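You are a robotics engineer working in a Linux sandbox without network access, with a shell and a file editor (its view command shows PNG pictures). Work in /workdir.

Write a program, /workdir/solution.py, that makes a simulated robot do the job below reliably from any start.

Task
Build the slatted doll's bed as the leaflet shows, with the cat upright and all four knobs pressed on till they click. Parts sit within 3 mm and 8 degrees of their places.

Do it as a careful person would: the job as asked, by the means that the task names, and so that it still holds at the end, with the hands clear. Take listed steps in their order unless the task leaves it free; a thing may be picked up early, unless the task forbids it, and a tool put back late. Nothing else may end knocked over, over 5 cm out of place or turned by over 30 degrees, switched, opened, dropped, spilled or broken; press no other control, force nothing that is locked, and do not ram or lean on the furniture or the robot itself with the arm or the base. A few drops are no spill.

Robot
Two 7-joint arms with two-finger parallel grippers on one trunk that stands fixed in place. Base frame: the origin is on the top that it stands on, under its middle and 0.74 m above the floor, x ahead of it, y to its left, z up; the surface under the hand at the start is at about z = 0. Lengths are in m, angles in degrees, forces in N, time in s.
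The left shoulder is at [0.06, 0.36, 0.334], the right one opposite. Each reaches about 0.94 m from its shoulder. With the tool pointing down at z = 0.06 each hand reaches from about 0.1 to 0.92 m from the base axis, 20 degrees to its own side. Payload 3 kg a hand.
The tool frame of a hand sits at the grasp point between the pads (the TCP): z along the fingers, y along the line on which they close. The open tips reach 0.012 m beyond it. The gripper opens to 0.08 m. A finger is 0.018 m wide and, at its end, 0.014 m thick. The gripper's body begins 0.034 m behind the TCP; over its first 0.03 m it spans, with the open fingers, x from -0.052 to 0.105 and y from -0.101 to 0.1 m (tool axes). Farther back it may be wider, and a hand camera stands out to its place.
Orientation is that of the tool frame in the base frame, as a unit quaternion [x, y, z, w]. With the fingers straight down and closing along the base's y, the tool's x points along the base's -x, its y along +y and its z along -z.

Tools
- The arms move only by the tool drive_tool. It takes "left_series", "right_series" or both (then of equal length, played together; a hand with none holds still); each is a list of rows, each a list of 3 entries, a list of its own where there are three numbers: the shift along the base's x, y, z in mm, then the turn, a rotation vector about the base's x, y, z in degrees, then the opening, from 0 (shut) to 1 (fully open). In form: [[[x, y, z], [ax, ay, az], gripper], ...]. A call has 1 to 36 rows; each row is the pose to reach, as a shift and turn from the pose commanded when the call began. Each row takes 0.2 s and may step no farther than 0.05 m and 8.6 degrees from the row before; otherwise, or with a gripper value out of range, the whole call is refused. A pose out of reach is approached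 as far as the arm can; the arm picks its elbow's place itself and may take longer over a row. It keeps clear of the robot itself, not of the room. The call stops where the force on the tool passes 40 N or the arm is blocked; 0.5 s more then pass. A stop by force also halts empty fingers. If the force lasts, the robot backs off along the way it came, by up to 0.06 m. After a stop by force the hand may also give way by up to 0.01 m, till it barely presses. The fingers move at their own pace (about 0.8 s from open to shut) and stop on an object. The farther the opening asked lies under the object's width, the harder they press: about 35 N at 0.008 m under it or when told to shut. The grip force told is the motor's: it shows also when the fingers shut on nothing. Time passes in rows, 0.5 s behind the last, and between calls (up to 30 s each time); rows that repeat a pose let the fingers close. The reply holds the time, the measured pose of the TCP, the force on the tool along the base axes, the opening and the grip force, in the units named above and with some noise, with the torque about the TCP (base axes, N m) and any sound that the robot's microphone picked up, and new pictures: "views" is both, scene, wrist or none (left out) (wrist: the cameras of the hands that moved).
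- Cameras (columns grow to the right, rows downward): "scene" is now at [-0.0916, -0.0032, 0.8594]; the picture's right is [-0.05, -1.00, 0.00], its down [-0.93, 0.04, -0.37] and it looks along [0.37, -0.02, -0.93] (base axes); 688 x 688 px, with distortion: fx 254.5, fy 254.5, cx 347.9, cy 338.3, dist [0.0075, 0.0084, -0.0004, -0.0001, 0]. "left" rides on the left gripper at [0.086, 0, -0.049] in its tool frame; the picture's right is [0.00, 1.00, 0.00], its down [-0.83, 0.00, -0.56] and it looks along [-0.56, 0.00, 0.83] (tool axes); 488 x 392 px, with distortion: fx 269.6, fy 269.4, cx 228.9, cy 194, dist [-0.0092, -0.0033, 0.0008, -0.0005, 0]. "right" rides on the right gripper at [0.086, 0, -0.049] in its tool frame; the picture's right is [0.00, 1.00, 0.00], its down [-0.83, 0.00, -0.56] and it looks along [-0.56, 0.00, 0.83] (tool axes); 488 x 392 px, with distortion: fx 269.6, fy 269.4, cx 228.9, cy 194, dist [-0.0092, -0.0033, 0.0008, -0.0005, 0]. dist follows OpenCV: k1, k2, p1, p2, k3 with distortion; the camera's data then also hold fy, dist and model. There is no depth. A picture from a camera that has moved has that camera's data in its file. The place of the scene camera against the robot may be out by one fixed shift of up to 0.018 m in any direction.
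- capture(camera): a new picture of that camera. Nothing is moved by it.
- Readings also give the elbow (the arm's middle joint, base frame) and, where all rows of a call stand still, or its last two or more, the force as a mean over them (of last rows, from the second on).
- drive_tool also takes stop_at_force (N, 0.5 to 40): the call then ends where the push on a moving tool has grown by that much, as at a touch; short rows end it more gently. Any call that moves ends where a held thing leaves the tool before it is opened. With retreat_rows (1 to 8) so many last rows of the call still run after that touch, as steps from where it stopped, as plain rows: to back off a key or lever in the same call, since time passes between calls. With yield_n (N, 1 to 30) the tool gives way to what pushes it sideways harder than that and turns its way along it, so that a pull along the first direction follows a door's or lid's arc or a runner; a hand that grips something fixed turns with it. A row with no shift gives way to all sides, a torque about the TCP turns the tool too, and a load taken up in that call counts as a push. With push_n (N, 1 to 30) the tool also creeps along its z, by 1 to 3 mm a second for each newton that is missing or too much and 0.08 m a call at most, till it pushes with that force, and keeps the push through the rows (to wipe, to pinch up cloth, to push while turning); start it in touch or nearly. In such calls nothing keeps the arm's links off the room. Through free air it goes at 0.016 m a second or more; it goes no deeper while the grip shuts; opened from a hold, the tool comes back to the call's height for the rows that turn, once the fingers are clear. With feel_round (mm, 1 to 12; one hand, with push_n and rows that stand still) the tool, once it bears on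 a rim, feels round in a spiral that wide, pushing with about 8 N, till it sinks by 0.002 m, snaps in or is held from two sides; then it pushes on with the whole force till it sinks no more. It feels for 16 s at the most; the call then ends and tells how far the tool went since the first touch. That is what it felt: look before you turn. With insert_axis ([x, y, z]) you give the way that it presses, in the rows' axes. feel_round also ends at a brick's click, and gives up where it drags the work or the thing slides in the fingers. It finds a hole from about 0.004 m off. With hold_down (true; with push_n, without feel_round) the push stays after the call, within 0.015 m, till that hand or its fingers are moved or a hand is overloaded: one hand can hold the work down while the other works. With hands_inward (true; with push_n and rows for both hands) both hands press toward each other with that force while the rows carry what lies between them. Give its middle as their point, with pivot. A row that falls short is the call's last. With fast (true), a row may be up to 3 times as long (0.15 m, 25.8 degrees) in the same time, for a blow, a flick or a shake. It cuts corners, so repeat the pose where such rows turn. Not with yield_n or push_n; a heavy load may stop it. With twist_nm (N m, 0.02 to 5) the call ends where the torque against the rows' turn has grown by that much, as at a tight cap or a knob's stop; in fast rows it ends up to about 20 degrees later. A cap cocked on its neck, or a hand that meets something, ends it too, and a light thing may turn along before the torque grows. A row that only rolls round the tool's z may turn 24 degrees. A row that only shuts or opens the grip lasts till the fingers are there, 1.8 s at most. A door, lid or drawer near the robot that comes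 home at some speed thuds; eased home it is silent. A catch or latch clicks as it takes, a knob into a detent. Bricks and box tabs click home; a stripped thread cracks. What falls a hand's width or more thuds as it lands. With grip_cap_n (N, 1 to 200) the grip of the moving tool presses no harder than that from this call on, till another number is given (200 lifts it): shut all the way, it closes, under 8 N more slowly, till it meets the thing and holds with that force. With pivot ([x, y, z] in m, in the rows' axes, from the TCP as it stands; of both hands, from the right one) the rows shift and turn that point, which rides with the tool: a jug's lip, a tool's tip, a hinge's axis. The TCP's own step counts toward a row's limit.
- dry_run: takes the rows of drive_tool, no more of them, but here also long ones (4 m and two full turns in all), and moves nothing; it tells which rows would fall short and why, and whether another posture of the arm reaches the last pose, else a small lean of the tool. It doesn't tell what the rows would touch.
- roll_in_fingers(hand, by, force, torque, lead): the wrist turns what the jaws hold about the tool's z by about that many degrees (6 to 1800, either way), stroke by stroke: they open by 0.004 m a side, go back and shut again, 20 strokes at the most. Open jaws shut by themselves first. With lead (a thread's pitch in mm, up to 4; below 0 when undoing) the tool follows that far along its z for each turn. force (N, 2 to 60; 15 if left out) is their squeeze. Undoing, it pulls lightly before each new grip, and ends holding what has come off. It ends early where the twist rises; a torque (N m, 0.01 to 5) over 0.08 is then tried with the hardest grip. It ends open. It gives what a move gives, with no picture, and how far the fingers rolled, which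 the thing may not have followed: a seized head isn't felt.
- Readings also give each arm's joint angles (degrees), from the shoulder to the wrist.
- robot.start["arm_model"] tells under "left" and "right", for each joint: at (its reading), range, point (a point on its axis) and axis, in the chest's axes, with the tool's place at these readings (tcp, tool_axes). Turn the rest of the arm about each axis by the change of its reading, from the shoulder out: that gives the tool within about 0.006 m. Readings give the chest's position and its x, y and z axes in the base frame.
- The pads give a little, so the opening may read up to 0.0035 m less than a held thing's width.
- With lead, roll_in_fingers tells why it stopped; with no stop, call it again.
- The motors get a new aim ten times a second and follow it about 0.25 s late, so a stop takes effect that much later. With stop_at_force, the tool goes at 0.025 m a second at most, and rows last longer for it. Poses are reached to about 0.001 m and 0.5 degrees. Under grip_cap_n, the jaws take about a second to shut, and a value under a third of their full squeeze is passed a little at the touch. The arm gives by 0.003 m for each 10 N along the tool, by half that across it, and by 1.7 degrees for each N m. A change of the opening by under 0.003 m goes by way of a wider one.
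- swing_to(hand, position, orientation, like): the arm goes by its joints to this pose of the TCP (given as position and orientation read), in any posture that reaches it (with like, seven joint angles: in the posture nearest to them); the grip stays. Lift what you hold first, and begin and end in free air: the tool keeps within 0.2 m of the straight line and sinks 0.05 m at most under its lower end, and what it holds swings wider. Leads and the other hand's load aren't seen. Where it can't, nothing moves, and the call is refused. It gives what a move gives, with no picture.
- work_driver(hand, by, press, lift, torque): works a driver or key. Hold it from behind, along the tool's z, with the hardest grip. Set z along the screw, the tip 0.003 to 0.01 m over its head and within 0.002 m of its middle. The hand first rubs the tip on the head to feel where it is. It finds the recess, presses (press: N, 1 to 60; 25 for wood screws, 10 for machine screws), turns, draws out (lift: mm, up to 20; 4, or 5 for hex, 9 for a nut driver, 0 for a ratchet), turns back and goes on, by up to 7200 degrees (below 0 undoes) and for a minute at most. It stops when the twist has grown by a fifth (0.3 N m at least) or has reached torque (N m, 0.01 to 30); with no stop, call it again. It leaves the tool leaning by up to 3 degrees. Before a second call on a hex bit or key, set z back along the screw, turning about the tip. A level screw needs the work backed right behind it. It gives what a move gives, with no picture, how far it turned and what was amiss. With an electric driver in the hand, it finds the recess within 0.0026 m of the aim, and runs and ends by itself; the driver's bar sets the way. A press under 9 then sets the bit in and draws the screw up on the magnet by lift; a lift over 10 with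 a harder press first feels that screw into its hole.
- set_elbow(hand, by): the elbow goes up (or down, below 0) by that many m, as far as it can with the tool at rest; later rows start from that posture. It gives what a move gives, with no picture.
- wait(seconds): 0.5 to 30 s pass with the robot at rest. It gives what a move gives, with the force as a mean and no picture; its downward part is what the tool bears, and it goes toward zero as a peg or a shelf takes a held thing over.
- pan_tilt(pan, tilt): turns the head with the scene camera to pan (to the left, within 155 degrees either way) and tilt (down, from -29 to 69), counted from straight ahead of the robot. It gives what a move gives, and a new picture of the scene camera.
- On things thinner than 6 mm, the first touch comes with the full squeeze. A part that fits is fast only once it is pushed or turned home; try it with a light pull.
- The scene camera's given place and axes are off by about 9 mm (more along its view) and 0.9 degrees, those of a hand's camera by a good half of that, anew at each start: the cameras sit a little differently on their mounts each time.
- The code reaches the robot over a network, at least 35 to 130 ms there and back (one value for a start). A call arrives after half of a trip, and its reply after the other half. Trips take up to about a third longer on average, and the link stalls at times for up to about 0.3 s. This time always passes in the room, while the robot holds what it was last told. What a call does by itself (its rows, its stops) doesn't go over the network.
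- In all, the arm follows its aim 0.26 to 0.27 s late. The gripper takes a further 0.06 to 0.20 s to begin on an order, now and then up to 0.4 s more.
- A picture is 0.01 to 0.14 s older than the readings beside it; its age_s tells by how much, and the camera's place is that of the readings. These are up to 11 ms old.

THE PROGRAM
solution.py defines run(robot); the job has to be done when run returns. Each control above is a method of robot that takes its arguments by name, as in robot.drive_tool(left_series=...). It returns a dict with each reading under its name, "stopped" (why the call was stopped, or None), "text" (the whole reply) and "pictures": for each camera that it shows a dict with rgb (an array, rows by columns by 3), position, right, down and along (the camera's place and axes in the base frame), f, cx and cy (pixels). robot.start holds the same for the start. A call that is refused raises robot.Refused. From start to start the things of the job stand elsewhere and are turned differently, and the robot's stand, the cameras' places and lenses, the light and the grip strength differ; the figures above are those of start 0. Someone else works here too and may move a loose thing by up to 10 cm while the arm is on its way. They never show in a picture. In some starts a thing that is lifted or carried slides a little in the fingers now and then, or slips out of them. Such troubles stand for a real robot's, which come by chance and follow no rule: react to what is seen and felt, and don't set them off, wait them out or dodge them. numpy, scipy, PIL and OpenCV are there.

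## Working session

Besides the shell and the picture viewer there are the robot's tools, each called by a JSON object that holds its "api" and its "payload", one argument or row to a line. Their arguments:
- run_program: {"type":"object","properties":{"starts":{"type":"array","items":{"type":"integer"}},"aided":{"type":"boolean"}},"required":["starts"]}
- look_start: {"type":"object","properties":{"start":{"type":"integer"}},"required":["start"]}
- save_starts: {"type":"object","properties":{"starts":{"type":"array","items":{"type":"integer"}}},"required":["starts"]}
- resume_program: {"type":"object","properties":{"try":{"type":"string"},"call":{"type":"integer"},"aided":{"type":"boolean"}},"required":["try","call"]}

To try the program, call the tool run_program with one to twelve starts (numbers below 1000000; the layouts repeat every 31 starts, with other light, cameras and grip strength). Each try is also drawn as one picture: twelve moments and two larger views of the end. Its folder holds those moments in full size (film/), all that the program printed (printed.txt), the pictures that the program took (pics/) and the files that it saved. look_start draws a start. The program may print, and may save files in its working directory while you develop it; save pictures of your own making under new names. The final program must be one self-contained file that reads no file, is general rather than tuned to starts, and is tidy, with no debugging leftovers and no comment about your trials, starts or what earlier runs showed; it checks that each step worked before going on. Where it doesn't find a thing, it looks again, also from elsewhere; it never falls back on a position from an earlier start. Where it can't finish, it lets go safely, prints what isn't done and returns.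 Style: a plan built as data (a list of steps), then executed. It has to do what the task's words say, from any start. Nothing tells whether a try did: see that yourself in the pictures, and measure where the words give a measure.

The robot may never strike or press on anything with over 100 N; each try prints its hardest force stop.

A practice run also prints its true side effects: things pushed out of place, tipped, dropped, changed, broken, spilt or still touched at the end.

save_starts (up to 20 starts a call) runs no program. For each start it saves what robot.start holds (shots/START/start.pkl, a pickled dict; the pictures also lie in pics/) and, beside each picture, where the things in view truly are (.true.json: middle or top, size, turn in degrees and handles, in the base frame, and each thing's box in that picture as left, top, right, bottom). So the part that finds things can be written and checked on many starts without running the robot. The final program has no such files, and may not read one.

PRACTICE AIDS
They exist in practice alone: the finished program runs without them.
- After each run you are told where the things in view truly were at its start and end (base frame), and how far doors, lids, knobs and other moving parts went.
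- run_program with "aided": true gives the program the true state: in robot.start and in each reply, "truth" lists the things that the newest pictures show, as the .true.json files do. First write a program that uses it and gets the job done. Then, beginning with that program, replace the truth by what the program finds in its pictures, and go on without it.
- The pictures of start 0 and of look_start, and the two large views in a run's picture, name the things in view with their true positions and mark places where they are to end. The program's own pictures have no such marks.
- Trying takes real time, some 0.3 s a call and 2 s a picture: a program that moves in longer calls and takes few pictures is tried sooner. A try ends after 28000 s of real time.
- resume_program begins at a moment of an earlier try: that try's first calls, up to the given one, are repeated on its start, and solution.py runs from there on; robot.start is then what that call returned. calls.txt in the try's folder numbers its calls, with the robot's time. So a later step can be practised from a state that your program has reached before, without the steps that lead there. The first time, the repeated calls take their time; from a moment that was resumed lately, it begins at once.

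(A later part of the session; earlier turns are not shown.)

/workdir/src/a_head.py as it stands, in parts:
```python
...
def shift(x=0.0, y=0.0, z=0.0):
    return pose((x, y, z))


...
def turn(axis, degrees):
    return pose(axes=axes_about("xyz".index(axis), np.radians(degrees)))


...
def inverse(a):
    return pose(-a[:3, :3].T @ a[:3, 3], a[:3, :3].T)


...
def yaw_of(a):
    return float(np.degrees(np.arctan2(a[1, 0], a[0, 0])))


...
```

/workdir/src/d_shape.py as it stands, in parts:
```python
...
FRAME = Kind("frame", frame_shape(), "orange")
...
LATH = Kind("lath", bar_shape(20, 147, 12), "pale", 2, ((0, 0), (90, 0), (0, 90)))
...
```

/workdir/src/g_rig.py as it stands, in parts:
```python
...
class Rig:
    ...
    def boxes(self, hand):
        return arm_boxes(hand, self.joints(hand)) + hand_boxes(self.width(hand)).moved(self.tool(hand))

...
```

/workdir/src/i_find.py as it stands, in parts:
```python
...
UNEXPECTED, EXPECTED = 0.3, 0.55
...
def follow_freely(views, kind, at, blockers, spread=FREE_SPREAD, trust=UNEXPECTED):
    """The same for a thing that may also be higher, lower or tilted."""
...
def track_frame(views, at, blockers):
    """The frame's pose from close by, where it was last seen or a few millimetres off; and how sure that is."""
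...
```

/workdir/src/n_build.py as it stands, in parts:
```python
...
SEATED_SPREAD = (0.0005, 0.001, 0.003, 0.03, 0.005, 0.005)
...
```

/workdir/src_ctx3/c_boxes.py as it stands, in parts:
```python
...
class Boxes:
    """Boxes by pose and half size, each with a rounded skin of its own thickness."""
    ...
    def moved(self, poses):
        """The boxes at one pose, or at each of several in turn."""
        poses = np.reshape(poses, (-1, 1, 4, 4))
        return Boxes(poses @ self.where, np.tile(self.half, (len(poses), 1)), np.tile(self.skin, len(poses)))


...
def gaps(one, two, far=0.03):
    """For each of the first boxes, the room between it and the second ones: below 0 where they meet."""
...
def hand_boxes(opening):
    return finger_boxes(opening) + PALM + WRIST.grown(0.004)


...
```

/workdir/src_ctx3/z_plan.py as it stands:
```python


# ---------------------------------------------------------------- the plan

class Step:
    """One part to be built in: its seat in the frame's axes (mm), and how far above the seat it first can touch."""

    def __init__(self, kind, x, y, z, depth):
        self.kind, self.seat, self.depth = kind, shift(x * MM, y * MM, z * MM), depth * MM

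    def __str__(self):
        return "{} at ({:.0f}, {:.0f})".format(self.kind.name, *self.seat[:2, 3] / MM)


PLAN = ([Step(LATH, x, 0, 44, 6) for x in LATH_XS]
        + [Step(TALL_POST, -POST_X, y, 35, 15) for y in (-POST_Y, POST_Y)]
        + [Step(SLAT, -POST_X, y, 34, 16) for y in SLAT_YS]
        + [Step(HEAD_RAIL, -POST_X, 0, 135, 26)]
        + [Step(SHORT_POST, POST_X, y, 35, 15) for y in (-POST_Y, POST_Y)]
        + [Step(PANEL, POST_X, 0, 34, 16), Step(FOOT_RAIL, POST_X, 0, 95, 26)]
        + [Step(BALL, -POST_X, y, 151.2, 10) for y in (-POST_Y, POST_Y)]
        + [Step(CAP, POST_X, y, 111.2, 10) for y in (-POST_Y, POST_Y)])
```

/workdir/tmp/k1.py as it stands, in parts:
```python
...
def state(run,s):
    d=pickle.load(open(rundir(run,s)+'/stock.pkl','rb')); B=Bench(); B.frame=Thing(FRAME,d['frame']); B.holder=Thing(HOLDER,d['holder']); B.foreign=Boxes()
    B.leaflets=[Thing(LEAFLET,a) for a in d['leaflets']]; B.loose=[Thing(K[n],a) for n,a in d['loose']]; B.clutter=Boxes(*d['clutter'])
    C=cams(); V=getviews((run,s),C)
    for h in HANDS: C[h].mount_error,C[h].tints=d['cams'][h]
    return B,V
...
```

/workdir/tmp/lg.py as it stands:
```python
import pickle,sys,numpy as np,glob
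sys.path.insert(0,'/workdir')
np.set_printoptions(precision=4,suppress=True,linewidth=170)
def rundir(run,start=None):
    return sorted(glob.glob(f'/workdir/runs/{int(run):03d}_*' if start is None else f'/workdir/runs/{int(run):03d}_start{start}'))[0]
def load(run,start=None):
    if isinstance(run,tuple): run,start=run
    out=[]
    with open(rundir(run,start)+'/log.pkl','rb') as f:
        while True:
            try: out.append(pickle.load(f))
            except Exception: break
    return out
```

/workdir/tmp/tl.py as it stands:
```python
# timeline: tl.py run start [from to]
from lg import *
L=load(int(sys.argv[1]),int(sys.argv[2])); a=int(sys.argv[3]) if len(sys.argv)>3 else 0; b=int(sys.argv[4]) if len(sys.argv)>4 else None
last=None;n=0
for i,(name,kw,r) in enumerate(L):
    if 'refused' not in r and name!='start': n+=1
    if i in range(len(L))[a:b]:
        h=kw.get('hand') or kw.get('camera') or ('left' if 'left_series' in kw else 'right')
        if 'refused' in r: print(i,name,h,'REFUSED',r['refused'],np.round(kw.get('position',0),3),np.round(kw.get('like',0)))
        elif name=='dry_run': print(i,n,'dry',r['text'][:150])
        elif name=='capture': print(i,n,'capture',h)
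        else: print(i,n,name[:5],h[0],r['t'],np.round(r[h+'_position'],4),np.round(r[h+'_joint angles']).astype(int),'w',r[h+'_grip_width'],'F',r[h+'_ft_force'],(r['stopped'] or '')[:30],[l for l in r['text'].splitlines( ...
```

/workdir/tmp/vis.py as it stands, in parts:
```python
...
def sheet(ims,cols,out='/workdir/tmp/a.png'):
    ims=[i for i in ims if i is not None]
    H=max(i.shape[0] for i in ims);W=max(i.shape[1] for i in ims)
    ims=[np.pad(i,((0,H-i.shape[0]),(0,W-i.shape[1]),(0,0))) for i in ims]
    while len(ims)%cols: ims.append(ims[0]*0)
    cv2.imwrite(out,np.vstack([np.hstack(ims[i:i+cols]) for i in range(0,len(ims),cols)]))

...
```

View /workdir/tmp/a.png

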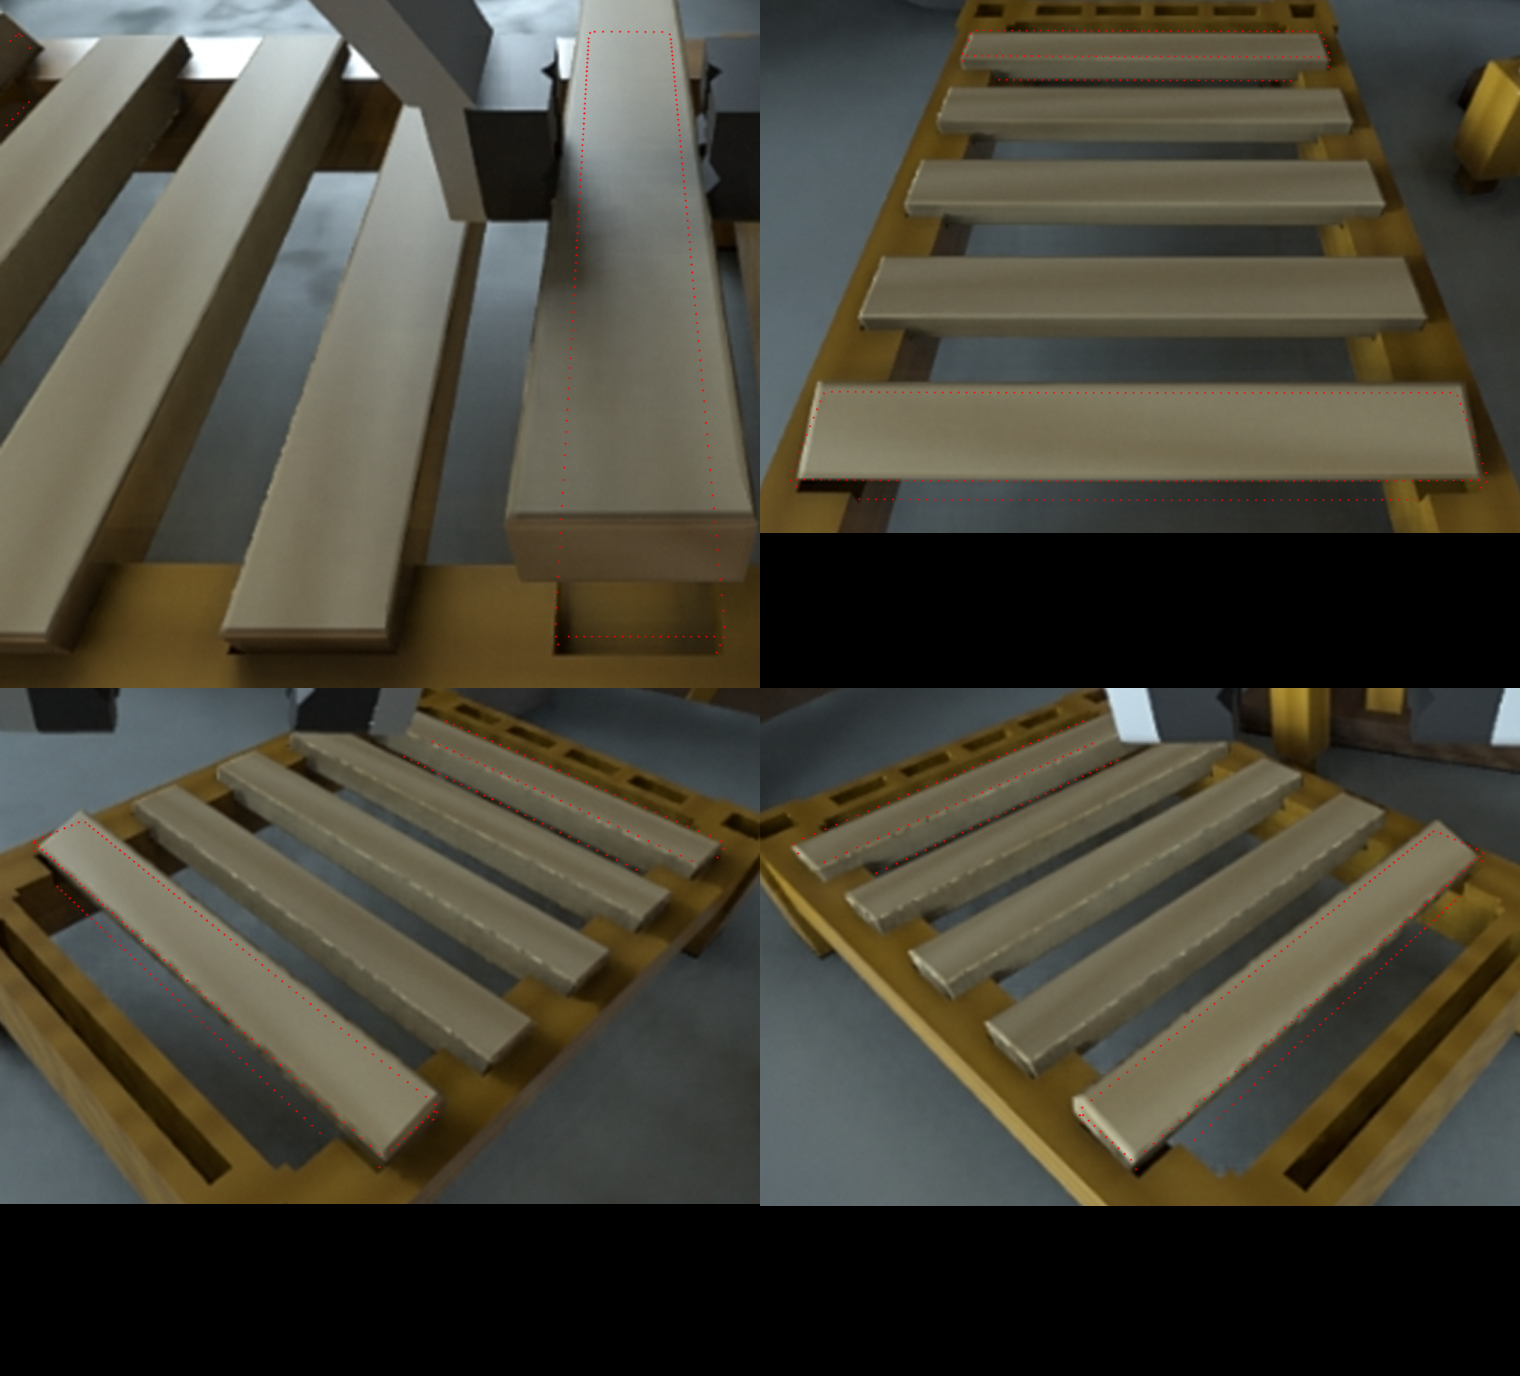

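```bash
cd /workdir && cat > tmp/p1.py <<'E'
from k1 import *
B,V=state(30,3111)
W=[v for v in V if 295<v.r['t']<476]
F=B.frame.at; ims=[]
for v in W:
    F2,sc=track_frame([v],F,Boxes())
    if sc<0.5: continue
    at,s=follow_freely([v],LATH,F2@shift(.08,0,.044),FRAME.shape.boxes.moved(F2),SEATED_SPREAD,EXPECTED)
    print(v.call,v.name,v.r['t'],round(sc,2),F2[:2,3],round(yaw_of(F2),1),round(s,2),((inverse(F2)@at)[:3,3]*1e3).round(1))
E
cd tmp && python p1.py; python tl.py 30 3111 128 215 | grep -v capture | cut -c1-170
```

```text
156 left 301.2 0.84 [0.2812 0.0498] -16.0 0.32 [81.6  1.4 44.6]
162 left 312.1 0.88 [0.2828 0.0487] -16.1 0.69 [79.9 -0.8 42.7]
165 left 346.9 0.96 [0.283  0.0491] -16.2 0.57 [80.2 -0.4 43.2]
167 left 350.0 0.88 [0.2843 0.0547] -16.1 0.0 [80.  0. 44.]
174 left 364.6 0.91 [0.2829 0.0492] -16.1 0.72 [80.1 -0.5 42.9]
176 left 369.1 0.92 [0.2825 0.049 ] -16.1 0.84 [80.  -0.6 42. ]
178 left 370.8 0.88 [0.2826 0.0488] -16.1 0.82 [80.3 -1.3 42.3]
180 left 374.1 0.91 [0.2828 0.049 ] -16.1 0.83 [80.   0.3 42.4]
182 left 381.5 0.88 [0.2827 0.0489] -16.1 0.61 [80.  -0.2 42.9]
184 left 384.4 0.85 [0.2824 0.0489] -16.1 0.7 [80.1 -0.8 43.1]
187 left 412.7 0.84 [0.2829 0.0486] -16.2 0.5 [80.2 -0.2 43.1]
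189 left 416.0 0.88 [0.2824 0.0486] -16.0 0.4 [80.  -0.2 45. ]
196 left 426.9 0.91 [0.2828 0.0491] -16.1 0.71 [80.  -0.4 43. ]
198 left 431.5 0.89 [0.2826 0.0487] -16.1 0.88 [80.  -0.4 41.7]
200 left 433.3 0.93 [0.2826 0.0489] -16.1 0.85 [80.1 -0.6 40.9]
202 left 436.6 0.87 [0.2826 0.0487] -16.1 0.88 [80.   0.3 42.5]
204 left 444.1 0.85 [0.2826 0.049 ] -16.1 0.5 [80.  -0.1 44.2]
206 left 447.0 0.87 [0.2828 0.0488] -16.1 0.65 [80.2 -0.4 43.1]
212 right 458.8 0.99 [0.2828 0.0496] -16.0 0.7 [79.5  0.  42.6]
214 right 462.0 0.8 [0.2823 0.0488] -16.0 0.39 [80.   0.2 44.1]
223 right 474.4 0.78 [0.282  0.0489] -16.1 0.04 [80.   0.  42.5]
129 129 drive l 251.9 [ 0.2599 -0.1556  0.0575] [ 70  28  -1 126   0  26  83] w 0.0192 F [-0.2, 0.4, -1.1]  
130 130 swing l 256.1 [0.2806 0.0496 0.1461] [ 52  -7   3 160   1  28 -52] w 0.0192 F [0.8, 0.6, -0.1]  
131 131 swing l 257.3 [0.2801 0.0503 0.0857] [ 51   5   3 160  -2  15 -50] w 0.0192 F [1.0, 0.3, -0.7]  
133 133 swing l 258.4 [0.2798 0.0506 0.0743] [ 51   8   3 159  -2  13 -50] w 0.0192 F [-0.1, 0.3, -0.7]  
134 134 drive l 261.9 [0.2804 0.0499 0.0637] [ 51  10   3 159  -2  11 -50] w 0.0192 F [-1.0, -0.6, -0.1] stopped in row 15 (left hand): 
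135 135 drive l 268.9 [0.2809 0.0497 0.0601] [ 49  11   4 159  -1  10 -51] w 0.0192 F [0.8, -0.2, 0.4] stopped in row 3 (left hand):  
136 136 drive l 270.1 [0.2809 0.0497 0.06  ] [ 49  11   4 159  -1  10 -51] w 0.0232 F [-0.2, -0.5, 0.0]  
137 137 drive l 271.6 [0.2815 0.0508 0.0872] [ 48   5   6 160   1  15 -52] w 0.0232 F [-0.6, -0.2, -0.7]  
138 138 swing l 274.5 [0.3036 0.0435 0.1673] [  55   -8   -3  157   -2   30 -142] w 0.0232 F [-0.6, 0.0, -0.5]  
140 140 swing l 276.3 [0.3588 0.0651 0.1594] [  50   -2   -7  150   18   36 -118] w 0.0232 F [-0.1, 0.4, 0.7]  
142 142 drive l 280.0 [0.3593 0.0654 0.1596] [  50   -2   -7  150   18   36 -118] w 0.0363 F [0.5, -0.2, -0.6]  
143 143 swing l 282.5 [ 0.3098 -0.29    0.0888] [  34   48   36  102  -35   27 -189] w 0.0363 F [0.0, 0.5, -0.7]  
145 145 swing l 289.4 [ 0.3082 -0.3087  0.0567] [71 50 -2 85  2 45 61] w 0.0363 F [1.0, -0.2, -0.4]  
147 swing_to left REFUSED it found no way there; nothing moved [ 0.306 -0.309  0.057] [71. 50. -2. 85.  2. 45. 61.]
148 147 dry every row is in reach
149 148 drive l 290.9 [ 0.305  -0.3088  0.0569] [72 50 -2 86  2 45 62] w 0.0363 F [0.3, -0.3, 0.5]  
150 149 drive l 293.3 [ 0.3066 -0.309   0.0172] [72 54 -2 83  2 42 62] w 0.0363 F [-0.6, 0.2, 0.3]  
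151 150 drive l 294.6 [ 0.3066 -0.3091  0.0172] [72 54 -2 83  2 42 62] w 0.0187 F [0.4, 0.6, 1.6]  
153 152 drive l 296.4 [ 0.3065 -0.3091  0.0571] [72 50 -2 85  2 45 62] w 0.0187 F [0.0, -0.4, -0.9]  
154 153 swing l 300.1 [0.3583 0.028  0.146 ] [ 46   3   2 148   0  30 -58] w 0.0187 F [-0.4, -0.5, 0.0]  
155 154 swing l 301.2 [0.3583 0.0281 0.0867] [ 46  12   2 148  -2  20 -56] w 0.0187 F [1.2, -0.8, 1.0]  
157 156 swing l 302.3 [0.3583 0.0278 0.0749] [ 45  14   3 147  -1  18 -58] w 0.0187 F [-0.5, 0.0, 0.0]  
158 157 drive l 306.3 [0.3581 0.0277 0.0618] [ 45  17   2 147  -1  16 -57] w 0.0187 F [0.2, 0.1, -0.6] stopped in row 17 (left hand): 
159 158 drive l 307.5 [0.3582 0.0268 0.0615] [ 45  17   2 147  -1  16 -57] w 0.0232 F [0.5, -0.2, 0.1]  
160 159 drive l 308.9 [0.3579 0.028  0.0887] [ 45  12   3 148  -1  20 -58] w 0.0232 F [0.0, -0.6, -0.7]  
161 160 swing l 312.1 [0.3467 0.0317 0.1599] [  32    2   15  143    7   44 -154] w 0.0232 F [-0.7, 0.1, -0.4]  
163 162 drive l 343.4 [0.3466 0.0317 0.1597] [  32    2   15  143    7   44 -154] w 0.0 F [-0.3, 0.6, 0.8]  
164 163 swing l 346.9 [ 0.47   -0.0061  0.1343] [ 41  19   2 125  -6  39 -43] w 0.0 F [0.4, 0.7, -0.3]  
166 165 swing l 350.0 [ 0.4697 -0.0304  0.0639] [ 43  29   1 123  -1  28  44] w 0.0 F [0.5, 0.0, 0.2]  
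168 167 swing l 351.1 [ 0.4689 -0.0292  0.036 ] [ 45  32  -1 122   2  25  42] w 0.0 F [0.0, -0.2, -0.4]  
169 168 drive l 354.6 [ 0.4695 -0.0286  0.0236] [ 45  34  -1 122   2  24  42] w 0.0 F [-0.3, -0.5, 1.3] stopped in row 14 (left hand): 
170 169 drive l 357.5 [ 0.4227 -0.0116  0.0232] [ 47  30  -1 131   2  19  44] w 0.0 F [-0.1, 0.2, 3.3]  
171 170 drive l 358.3 [ 0.4227 -0.0116  0.0232] [ 47  30  -1 131   2  19  44] w 0.0 F [1.1, -0.6, 1.9]  
172 171 drive l 359.9 [ 0.4227 -0.0109  0.0635] [ 47  24  -2 133   2  24  44] w 0.0 F [0.0, -0.7, -0.6]  
173 172 swing l 364.6 [ 0.4406 -0.0118  0.259 ] [  34   -2   12  136  -24   35 -115] w 0.0 F [0.6, 0.6, -0.3]  
175 174 swing l 369.1 [ 0.4043 -0.0118  0.2596] [ 57   6 -14 121  15  69  35] w 0.0 F [-0.5, 0.5, 0.6]  
177 176 swing l 370.8 [0.3738 0.0373 0.2007] [ 57  -5 -11 146  -2  38   2] w 0.0 F [0.0, -0.4, 0.5]  
179 178 swing l 374.1 [ 0.3733 -0.0608  0.2002] [ 59   7  -6 131   0  42  98] w 0.0 F [-0.1, 0.0, 0.0]  
181 180 swing l 381.5 [ 0.4717 -0.061   0.1997] [  39   17    7  117   -3   47 -177] w 0.0 F [0.8, -0.8, -0.7]  
183 182 swing l 384.4 [0.4716 0.0377 0.2002] [ 36   6   2 132   0  42 -98] w 0.0 F [1.0, 0.4, 0.9]  
185 184 drive l 411.0 [0.4715 0.0375 0.2   ] [ 36   6   2 132   0  42 -98] w 0.0 F [-0.5, -0.5, 0.6]  
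186 185 swing l 412.7 [ 0.4413 -0.02    0.0914] [ 42  22   3 128 -10  31 -66] w 0.0 F [-0.2, 0.0, -0.1]  
188 187 swing l 416.0 [ 0.4416 -0.0195  0.0639] [  43   26    1  129   -2   25 -164] w 0.0 F [0.2, -0.5, 0.7]  
190 189 swing l 417.2 [ 0.4431 -0.0205  0.036 ] [  41   30    3  128   -5   23 -161] w 0.0 F [-0.3, 0.5, 0.2]  
191 190 drive l 420.7 [ 0.4432 -0.0204  0.0235] [  41   32    3  127   -5   21 -161] w 0.0 F [-0.3, -0.1, 1.0] stopped in row 14 (left hand): 
192 191 drive l 422.5 [ 0.4297 -0.0425  0.0232] [  43   33    4  126   -6   22 -158] w 0.0 F [-0.2, 1.2, 3.6]  
193 192 drive l 423.3 [ 0.4297 -0.0425  0.0232] [  43   33    4  126   -6   22 -158] w 0.0 F [0.5, 0.3, 2.1]  
194 193 drive l 425.0 [ 0.4303 -0.0425  0.0625] [  42   27    5  127   -6   26 -158] w 0.0 F [-0.5, -0.3, -0.3]  
195 194 swing l 426.9 [ 0.4467 -0.0417  0.259 ] [  26    2   22  131  -26   36 -112] w 0.0 F [0.1, 0.0, 0.8]  
197 196 swing l 431.5 [ 0.4114 -0.0429  0.2598] [ 41  10   4 115  14  70  38] w 0.0 F [0.0, 0.0, -0.2]  
199 198 swing l 433.3 [ 0.4065 -0.0205  0.2101] [ 47   9   1 124   0  58   2] w 0.0 F [-0.4, -0.8, 0.7]  
201 200 swing l 436.6 [ 0.3802 -0.0917  0.2001] [ 53  11   2 125  -2  44 101] w 0.0 F [-0.1, -0.7, -0.4]  
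203 202 swing l 444.1 [ 0.4782 -0.0914  0.1999] [  44   21    3  111   -1   49 -177] w 0.0 F [-0.5, -0.3, 1.2]  
205 204 swing l 447.0 [0.4784 0.007  0.1999] [ 47  10  -7 127   3  43 -97] w 0.0 F [0.8, -0.1, -0.1]  
207 206 drive r 449.7 [ 0.2654 -0.6534  0.5159] [-54 -35  -1 125   0  90 -44] w 0.0313 F [0.5, -0.1, -0.2]  
208 207 swing l 452.1 [0.5418 0.4195 0.3758] [ -3 -12  -5 126   1  66 -71] w 0.0 F [-0.1, 0.7, 0.8]  
209 208 swing l 454.4 [0.2654 0.6539 0.516 ] [-54 -35  -1 125   0  90 -45] w 0.0 F [0.2, -0.4, -0.4]  
210 209 swing r 456.7 [ 0.5407 -0.4161  0.3163] [ -8  -9   1 131   1  60  -9] w 0.0313 F [0.6, 0.4, 0.4]  
211 210 swing r 458.8 [ 0.4315 -0.0372  0.0913] [ 38  17   3 136   3  30  26] w 0.0313 F [0.2, 0.3, -0.1]  
213 212 swing r 462.0 [ 0.4344 -0.0536  0.0567] [ 38  22   1 137   3  25 -66] w 0.0313 F [0.4, 0.0, 0.0]  
```

```bash
cd /workdir && cat > tmp/p1.py <<'E'
from k1 import *
B,V=state(30,3111)
W=[v for v in V if 457<v.r['t']<476]
F=shift(.2825,.049)@turn('z',-16.1)
sheet([cv2.resize(v.rgb[::-1,::-1,::-1],None,fx=1.5,fy=1.5) for v in W],2)
v=W[2]; T=v.tool
L=LATH.shape.boxes.moved(F@shift(.08,0,.044))
print(gaps(hand_boxes(.031).moved(T),L,.1)*1e3, T[:3,:3].round(2), gaps(hand_boxes(.031).moved(T),FRAME.shape.boxes.moved(F),.1)*1e3)
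E
cd tmp && python p1.py
```

```text
[ 56.7678  43.2318  43.5118  96.0948 100.     100.       4.4962  46.1693 100.     100.      78.1946] [[ 0.21 -0.98 -0.07]
 [-0.98 -0.21 -0.01]
 [ 0.    0.07 -1.  ]] [12.4179  3.2034  3.4737 55.1307 68.2234 60.9686  4.208  13.8049 84.7689 78.0828 59.1474]
```

View /workdir/tmp/a.png

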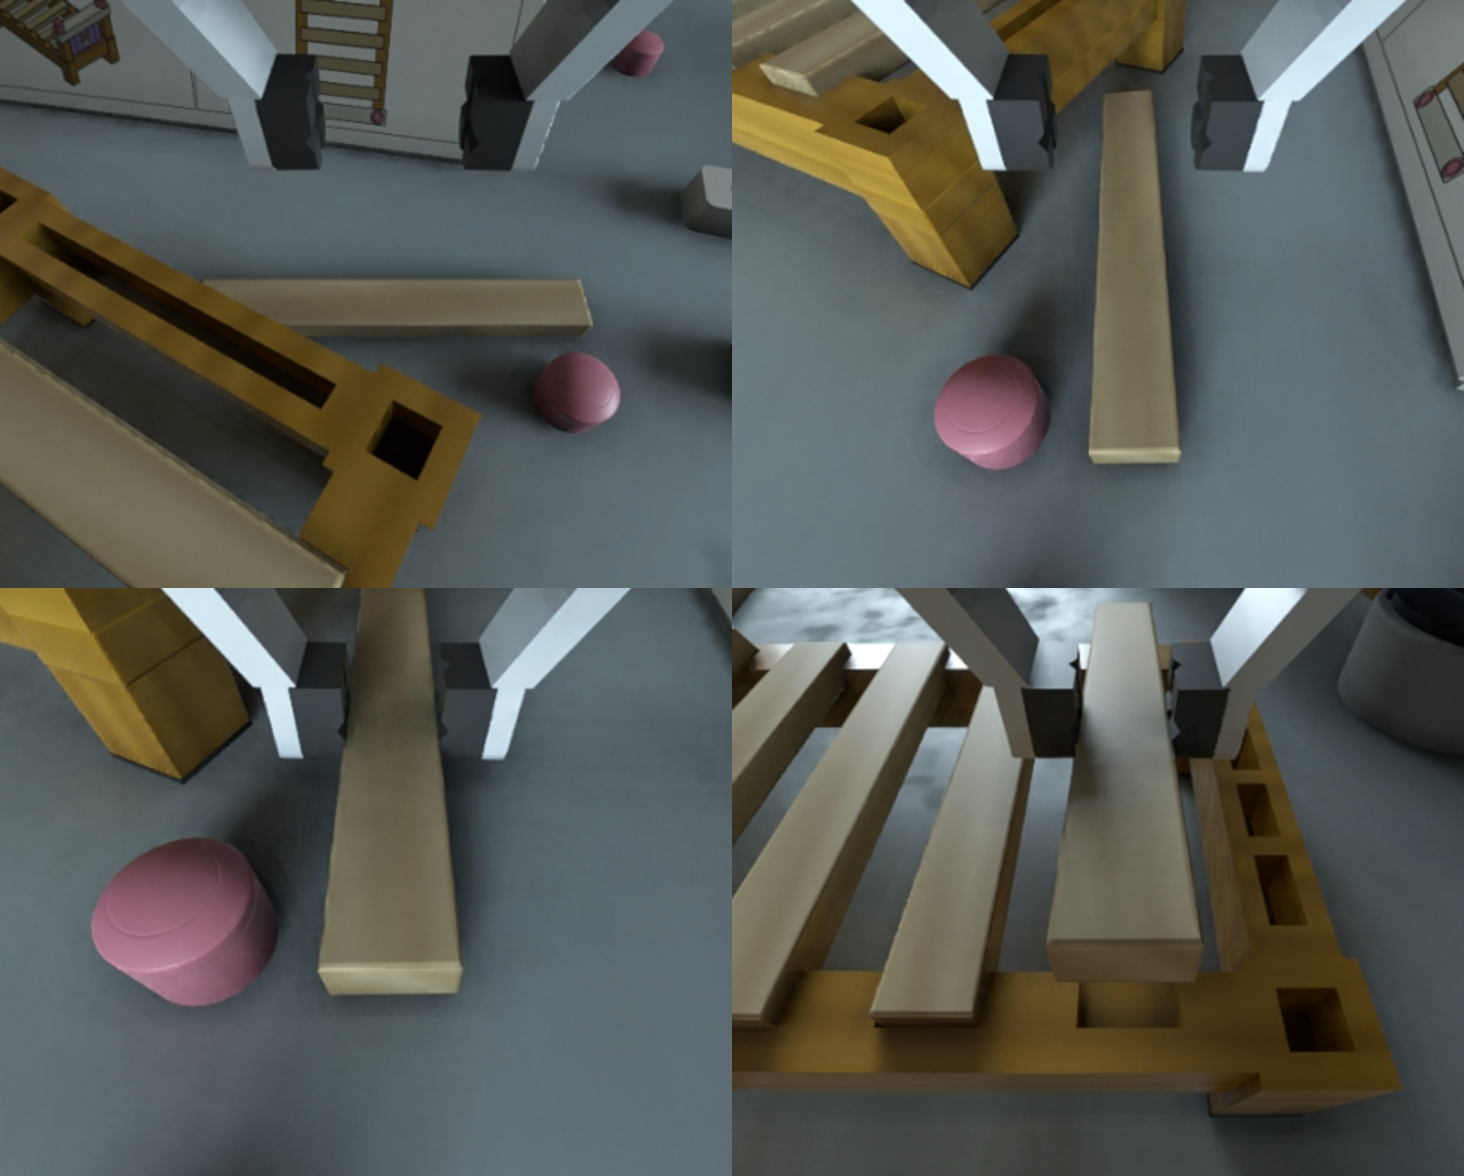

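```bash
cd /workdir && grep -v CHECK runs/030_start30/log.txt | cut -c1-230 | sed -n 1,60p; echo ======; grep -v CHECK runs/030_start15/log.txt | cut -c1-230 | grep -B2 -A5 -E 'Dropped|PRESS' | head -50
```

```text
calibrated 0.98 8 85.6

lath [40.  0.] l 86 c3.4 seen 0.88 p0.83 s1.0 [1.1 0.5] seen 0.78 p0.95 s1.0 [-1.1 -0.2] w-1.0  | frame 0.94 [0.1 0. ] 0.04 hand 0.70/0.75 > [-0.1  0.5  4.2] feel 8 [-0.3 -1.2  0.2] 
lath [-80.   0.] r 141 c14.3 seen 0.77 p0.80 s0.8 [-1.1  0.5] seen 0.64 p0.93 s0.8 [-0.9 -1.1] w-1.4  | frame 0.97 [-0.2  0.5] 0.03 hand 0.66/0.68 > [-0.1 -0.2  1.2] feel 17 [-2.8  1.6  0.3] 
lath [0. 0.] l 201 c1.5 seen 0.55 p0.74 s1.0 [1.  0.7] seen 0.77 p0.92 s1.0 [-0.4 -0.5] w-1.2  | frame 0.93 [ 0.3 -0. ] 0.12 hand 0.78/0.74 > [0.6 0.3 1.5] feel 9 [1.3 0.  1.5] 
lath [80.  0.] l 248 c6.5 seen 0.58 p0.30 s1.0 [0.3 0.9] seen 0.82 p0.93 s1.0 [-3.9  0.2] w-1.2  | frame 0.99 [-0.5 -0.3] 0.04 hand 0.76/0.77 > [0.  0.4 0.4] 
lath [-40.   0.] l 277 c7.3 seen 0.72 p0.74 s1.0 [-0.4  0.5] lead seen 0.71 p0.92 s1.0 [3.2 0.7] w-1.1  | frame 0.98 [-0.2 -0.2] 0.04 hand 0.09/0.68
 ! Trouble('a lath would not go in') 295.0 [0.316 0.107 0.087]

lath rest l 295 c0.4 down [ 0.5 -1.1  0.2]
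lath [-40.   0.] l 328 c1.9 seen 0.67 p0.73 s1.0 [1.3 0.3] seen 0.75 p0.90 s1.0 [-0.4  0.6] w-1.0  | frame 0.90 [0.3 0.4] 0.0 hand 0.72/0.73 > [ 0.2 -0.5  0.1] 
tall post [-117.   72.] r 355 c0.4 seen 0.62 p0.87 s1.0 [-0.2  0.3] seen 0.68 p0.81 s1.0 [ 0.2 -0.2] w-0.6  Fz 0.2 | frame 0.87 [-0.5 -1.1] 0.01 hand 0.53/0.54 > [ 0.2 -0.  25.7] feel 6 [-0.8  2.5 11.1] feel 17 [-3.4  5.7 11.6]  |
 ! Trouble('a tall post would not go in') 437.1 [0.382 0.193 0.16 ]

tall post rest r 437 c1.6 down [-0.1 -0.2 11.1]
tall post [-117.   72.] l 466 c0.3 seen 0.72 p0.85 s1.0 [-0.1  0.8] seen 0.69 p0.89 s1.0 [ 0.4 -1.1] w-0.4  | frame 0.93 [-0.4 -0.2] 0.12 hand 0.65/0.71 > [ 0.2 -0.   0.4] 
tall post [-117.  -72.] r 501 c1.2 seen 0.64 p0.89 s1.0 [-0.2  0.7] seen 0.74 p0.79 s1.0 [ 0.2 -0.2] w-0.4  Fz -0.6 | frame 0.99 [-0.1 -0.2] 0.07 hand 0.72/0.70 > [-0.   0.2  0.1] 
slat [-117.   14.] r 542 c0.5 seen 0.75 p0.87 s0.9 [-0.1 -3.1] seen 0.72 p0.86 s0.9 [2.4 2.3] w-0.6  Fz 0.5 | frame 0.89 [0.4 0.3] 0.01 hand 0.58/0.79 > [0.5 0.1 0. ] 
slat [-117.  -40.] r 574 c0.8 seen 0.73 p0.87 s0.9 [ 0.1 -2.7] seen 0.53 p0.94 s0.9 [-0.1  3.1] w-0.7  Fz -0.1 | frame 0.92 [ 0.5 -0. ] 0.15 hand 0.51/0.60 > [ 0.1  0.2 -0.1] 
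slat [-117.  -14.] r 604 c0.9 seen 0.64 p0.90 s0.9 [-0.3  2.9] seen 0.56 p0.90 s0.9 [-0.  -2.7] w-0.5  Fz 0.1 | frame 0.91 [0.3 0.3] 0.08 hand 0.59/0.71 > [ 0.2 -0.2 -0.1] 
slat [-117.   40.] l 637 c5.9 seen 0.55 p0.69 s0.9 [-0.2  0. ] seen 0.74 p0.79 s0.9 [2.1 0. ] w-0.6  Fz 0.4 | frame 0.92 [-0.2  0.1] 0.1 hand 0.33/0.78 > [-0.3  0.  14.8] feel 4 [-0.5  0.  -0. ] 
head rail [-117.    0.] r 679 c0.2 seen 0.74 p0.86 s1.0 [-0.4  0.4] seen 0.85 p0.79 s1.0 [ 0.3 -0.7] w-0.9  | frame 0.88 [0.1 0.5] 0.09 hand 0.76/0.80 > [-0.4 -0.5  0.1] 
short post [117.  72.] r 717 c1.8 seen 0.62 p0.67 s1.0 [0.2 0.6] seen 0.69 p0.79 s1.0 [-0.3 -0.2] w-0.5  | frame 0.99 [0.4 0. ] 0.08 hand 0.56/0.64 > [ 0.8  0.1 -0.2] 
short post [117. -72.] l 752 c10.9 seen 0.71 p0.89 s1.0 [-0.6  0.1] seen 0.75 p0.79 s1.0 [0.1 0.4] w-0.4  | frame 0.96 [0.4 0.2] 0.02 hand 0.22/0.71
 ! Trouble('the left arm did not get there (None)') 794.0 [ 0.246 -0.052  0.12 ]

short post [117. -72.] l 794 c0.4 | frame 0.96 [-0.2  0.1] 0.01 hand 0.24/0.71 > [ 0.7 -0.6 28.3] feel 6 [ 0.2  1.8 14. ] feel 17 [ 3.6  4.7 13.4]  | frame 0.98 [3.  4.3] 0.32 hand 0.32/0.71 > [-0.   0.3 13.7] feel 17 [-3.   3.9 1
 ! Trouble('a short post would not go in') 861.0 [ 0.246 -0.042  0.118]

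short post rest l 861 c0.4 down [-0.6 -1.  13.4]
short post [117. -72.] r 892 c0.7 seen 0.64 p0.60 s1.0 [-0.3  0.4] seen 0.67 p0.86 s1.0 [ 0.2 -0.5] w-0.4  | frame 0.89 [-0.2  6.8] 0.02 hand 0.63/0.67 > [0.8 0.4 0.2] 
panel [117.   0.] r 930 c7.2 seen 0.45 p0.82 s0.8 [ 2.  -0.7] seen 0.79 p0.94 s0.8 [-2.6  1. ] w-0.6  Fz 0.2
 ! Trouble('there is no free way for the right arm') 948.0 [0.258 0.324 0.112]

panel [117.   0.] r 948 c0.7
 ! Trouble('there is no free way for the right arm') 948.0 [0.258 0.324 0.112]

panel rest r 948 c5.2 > [ 0.   0.9 -0.1] 
panel [117.   0.] r 959 c9.8 seen 0.44 p0.82 s0.8 [2.5 3.1] seen 0.69 p0.94 s0.8 [-2.5 -1. ] w-0.3  Fz 0.7 | frame 0.97 [-0.5  0.2] 0.05 hand 0.82/0.80 > [0.2 0.7 3.8] feel 6 [-0.8 -2.6  0.1] 
foot rail [117.   0.] l 1006 c0.2 seen 0.78 p0.76 s1.0 [-0.1  0.4] seen 0.92 p0.90 s1.0 [ 0.5 -0.3] w-1.0  | frame 0.96 [0.  0.6] 0.06 hand 0.75/0.85 > [-0.5  0.  -0.3] 
ball knob [-117.  -72.] r 1048 c0.8 seen 0.58 p0.66 s1.0 [0.3 0.3] seen 0.65 p0.70 s1.0 [0.2 0. ] w-2.3  | frame 0.73 [0.1 0.4] 0.36 hand 0.52/0.56 > [-0.1  0.6 -0.1] ['snap']
 ! Misplaced('no hand can bring a ball knob to its seat') 1094.8 [0.247 0.195 0.217]
 lead refused lead lead  look: there is no free way for the right arm
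  look: there is no free way for the right arm

 ! Misplaced('no hand can bring a ball knob to its seat') 1177.6 [0.239 0.22  0.257]
 lead refused  look: there is no free way for the right arm
  look: there is no free way for the right arm
  look: there is no free way for the right arm

 ! Misplaced('no hand can bring a ball knob to its seat') 1257.7 [0.272 0.316 0.21 ]
  look: there is no free way for the right arm
 lead
 ! Misplaced('no hand can bring a ball knob to its seat') 1332.3 [0.273 0.316 0.21 ]
 lead refused lead
 ! Misplaced('no hand can bring a ball knob to its seat') 1415.9 [0.273 0.316 0.21 ]
 lead refused lead refused refused  look: there is no free way for the right arm
 refused refused refused
 ! Misplaced('no hand can bring a ball knob to its seat') 1506.7 [0.273 0.317 0.209]
 lead refused lead lead
======
lath [0. 0.] l 229 c4.5 seen 0.65 p0.93 s1.0 [0.1 0. ] seen 0.71 p0.93 s1.0 [-0.1  0.3] w-0.8  | frame 0.80 [ 0.8 -0.2] 0.02 hand 0.74/0.84 > [-0.4  0.1  2.8] feel 17 [-1.8  4.6  2.9] 
lath [80.  0.] l 280 c13.3 seen 0.66 p0.90 s1.0 [-0.8 -0.2] seen 0.73 p0.86 s0.8 [-0.6  0.3] w-1.1 
 ! Dropped('left') 296.6 [ 0.264 -0.207  0.057]
  fallen lath [0.87] (array([ 0.232, -0.205,  0.006]), array([0., 0., 1.]))

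lath [80.  0.] l 322 c12.9 seen 0.70 p0.86 s1.0 [-0.5  0.1] seen 0.74 p0.86 s0.8 [-0.7  0.2] w-1.5  lead | frame 0.96 [-0.1 -0. ] 0.04 hand 0.69/0.75 lead > [-0.1  0.   5. ] feel 9 [ 0.9  6.  -0.2] 
tall post [-117.   72.] r 375 c0.1 seen 0.61 p0.39 s1.0 [0. 0.] seen 0.73 p0.74 s1.0 [-0.3  0.4] w-0.9  Fz 0.0 | frame 0.99 [0.1 0.1] 0.0 hand 0.77/0.77 > [0.3 0.2 2.1] 
tall post [-117.  -72.] r 414 c0.8 seen 0.75 p0.76 s1.0 [0.2 0.1] seen 0.69 p0.68 s1.0 [-0.4  0.3] w-0.7  Fz -1.0 | frame 0.87 [-0.2 -0. ] 0.01 hand 0.75/0.71 > [0.1 0.4 0.2] 
--
panel [117.   0.] r 745 c5.6 seen 0.73 p0.78 s0.8 [-2.1  0.6] seen 0.79 p0.94 s0.8 [0.5 0. ] w-0.6  Fz -0.1 | frame 0.98 [-0.3  0.6] 0.04 hand 0.68/0.81 > [ 0.  -0.3 -0.1] 
foot rail [117.   0.] r 792 c2.7 seen 0.82 p0.78 s1.0 [-0.2  0.2] seen 0.94 p0.89 s1.0 [-0.6 -0.2] w-1.2 
 ! Dropped('right') 810.6 [ 0.492 -0.208  0.177]
  fallen foot rail [0.94] (array([ 0.499, -0.213,  0.008]), array([0., 0., 1.]))

foot rail [117.   0.] r 830 c2.7 seen 0.80 p0.82 s1.0 [-0.  -0.1] seen 0.96 p0.87 s1.0 [-0.4 -0. ] w-0.9  lead | frame 0.99 [0.1 0.3] 0.05 hand 0.80/0.85 > [0.2 0.4 0.1] 
ball knob [-117.   72.] r 866 c0.0 seen 0.76 p0.87 s1.0 [-0.1  0.3] seen 0.72 p0.87 s1.0 [ 0.  -0.5] w-2.5  | frame 0.97 [0.3 0.2] 0.01 hand 0.71/0.66 > [ 0.5 -0.2  0.6] press 8 [281.3 -50.5 177. ] press 14 [281.5 -49.9 177.2]  se
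ball knob [-117.  -72.] l 914 c0.0 seen 0.70 p0.91 s1.0 [ 0.1 -0. ] seen 0.60 p0.26 s1.0 [-0.5  0.2] w-2.4  | frame 0.69 [-0.   0.3] 0.02 hand 0.14/0.68 > [ 0.1 -0.5 15.1] feel 15 [-0.2 -2.   6. ] press 8 [355.   70.3 181.2] press
PRESS r 978 | frame 0.90 [-0.1 -0.2] 0.05 w-2.6  press 8 [278.9 -50.7 174.4] ['snap']
flat knob [117.  72.] r 997 c1.6 seen 0.87 p0.95 s1.0 [-0.2 -0. ] seen 0.69 p0.95 s1.0 [-0.1  0.4] w-1.2  | frame 0.90 [-0.2 -0.3] 0.05 hand 0.59/0.65 > [-0.5 -0.8  0. ] ['snap']
flat knob [117. -72.] r 1033 c3.8 seen 0.85 p0.84 s1.0 [-0.4  0.4] seen 0.89 p0.95 s1.0 [-0.  -0.4] w-1.4  | frame 0.83 [-0.1  0.1] 0.07 hand 0.72/0.86 > [-0.1  0.3  0.2] ['snap']
```

```bash
cd /workdir/tmp && python - <<'E'
from lg import *
for s in (15,6216,6203):
    L=load(30,s)
    for i,(n,kw,r) in enumerate(L):
        st=r.get('stopped') or ''
        if st and 'changed by as much' not in st and 'feel' not in st and n!='start' and not kw.get('feel_round'):
            print(s,i,n,r['t'],st[:260])
E
```

```text
6216 609 drive_tool 1020.2 stopped in row 9 (left hand): the arm was blocked (forearm on something outside); the commanded pose is now the measured one
6216 645 drive_tool 1077.6 stopped in row 8 (left hand): the arm was blocked (forearm on something outside); the commanded pose is now the measured one
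```

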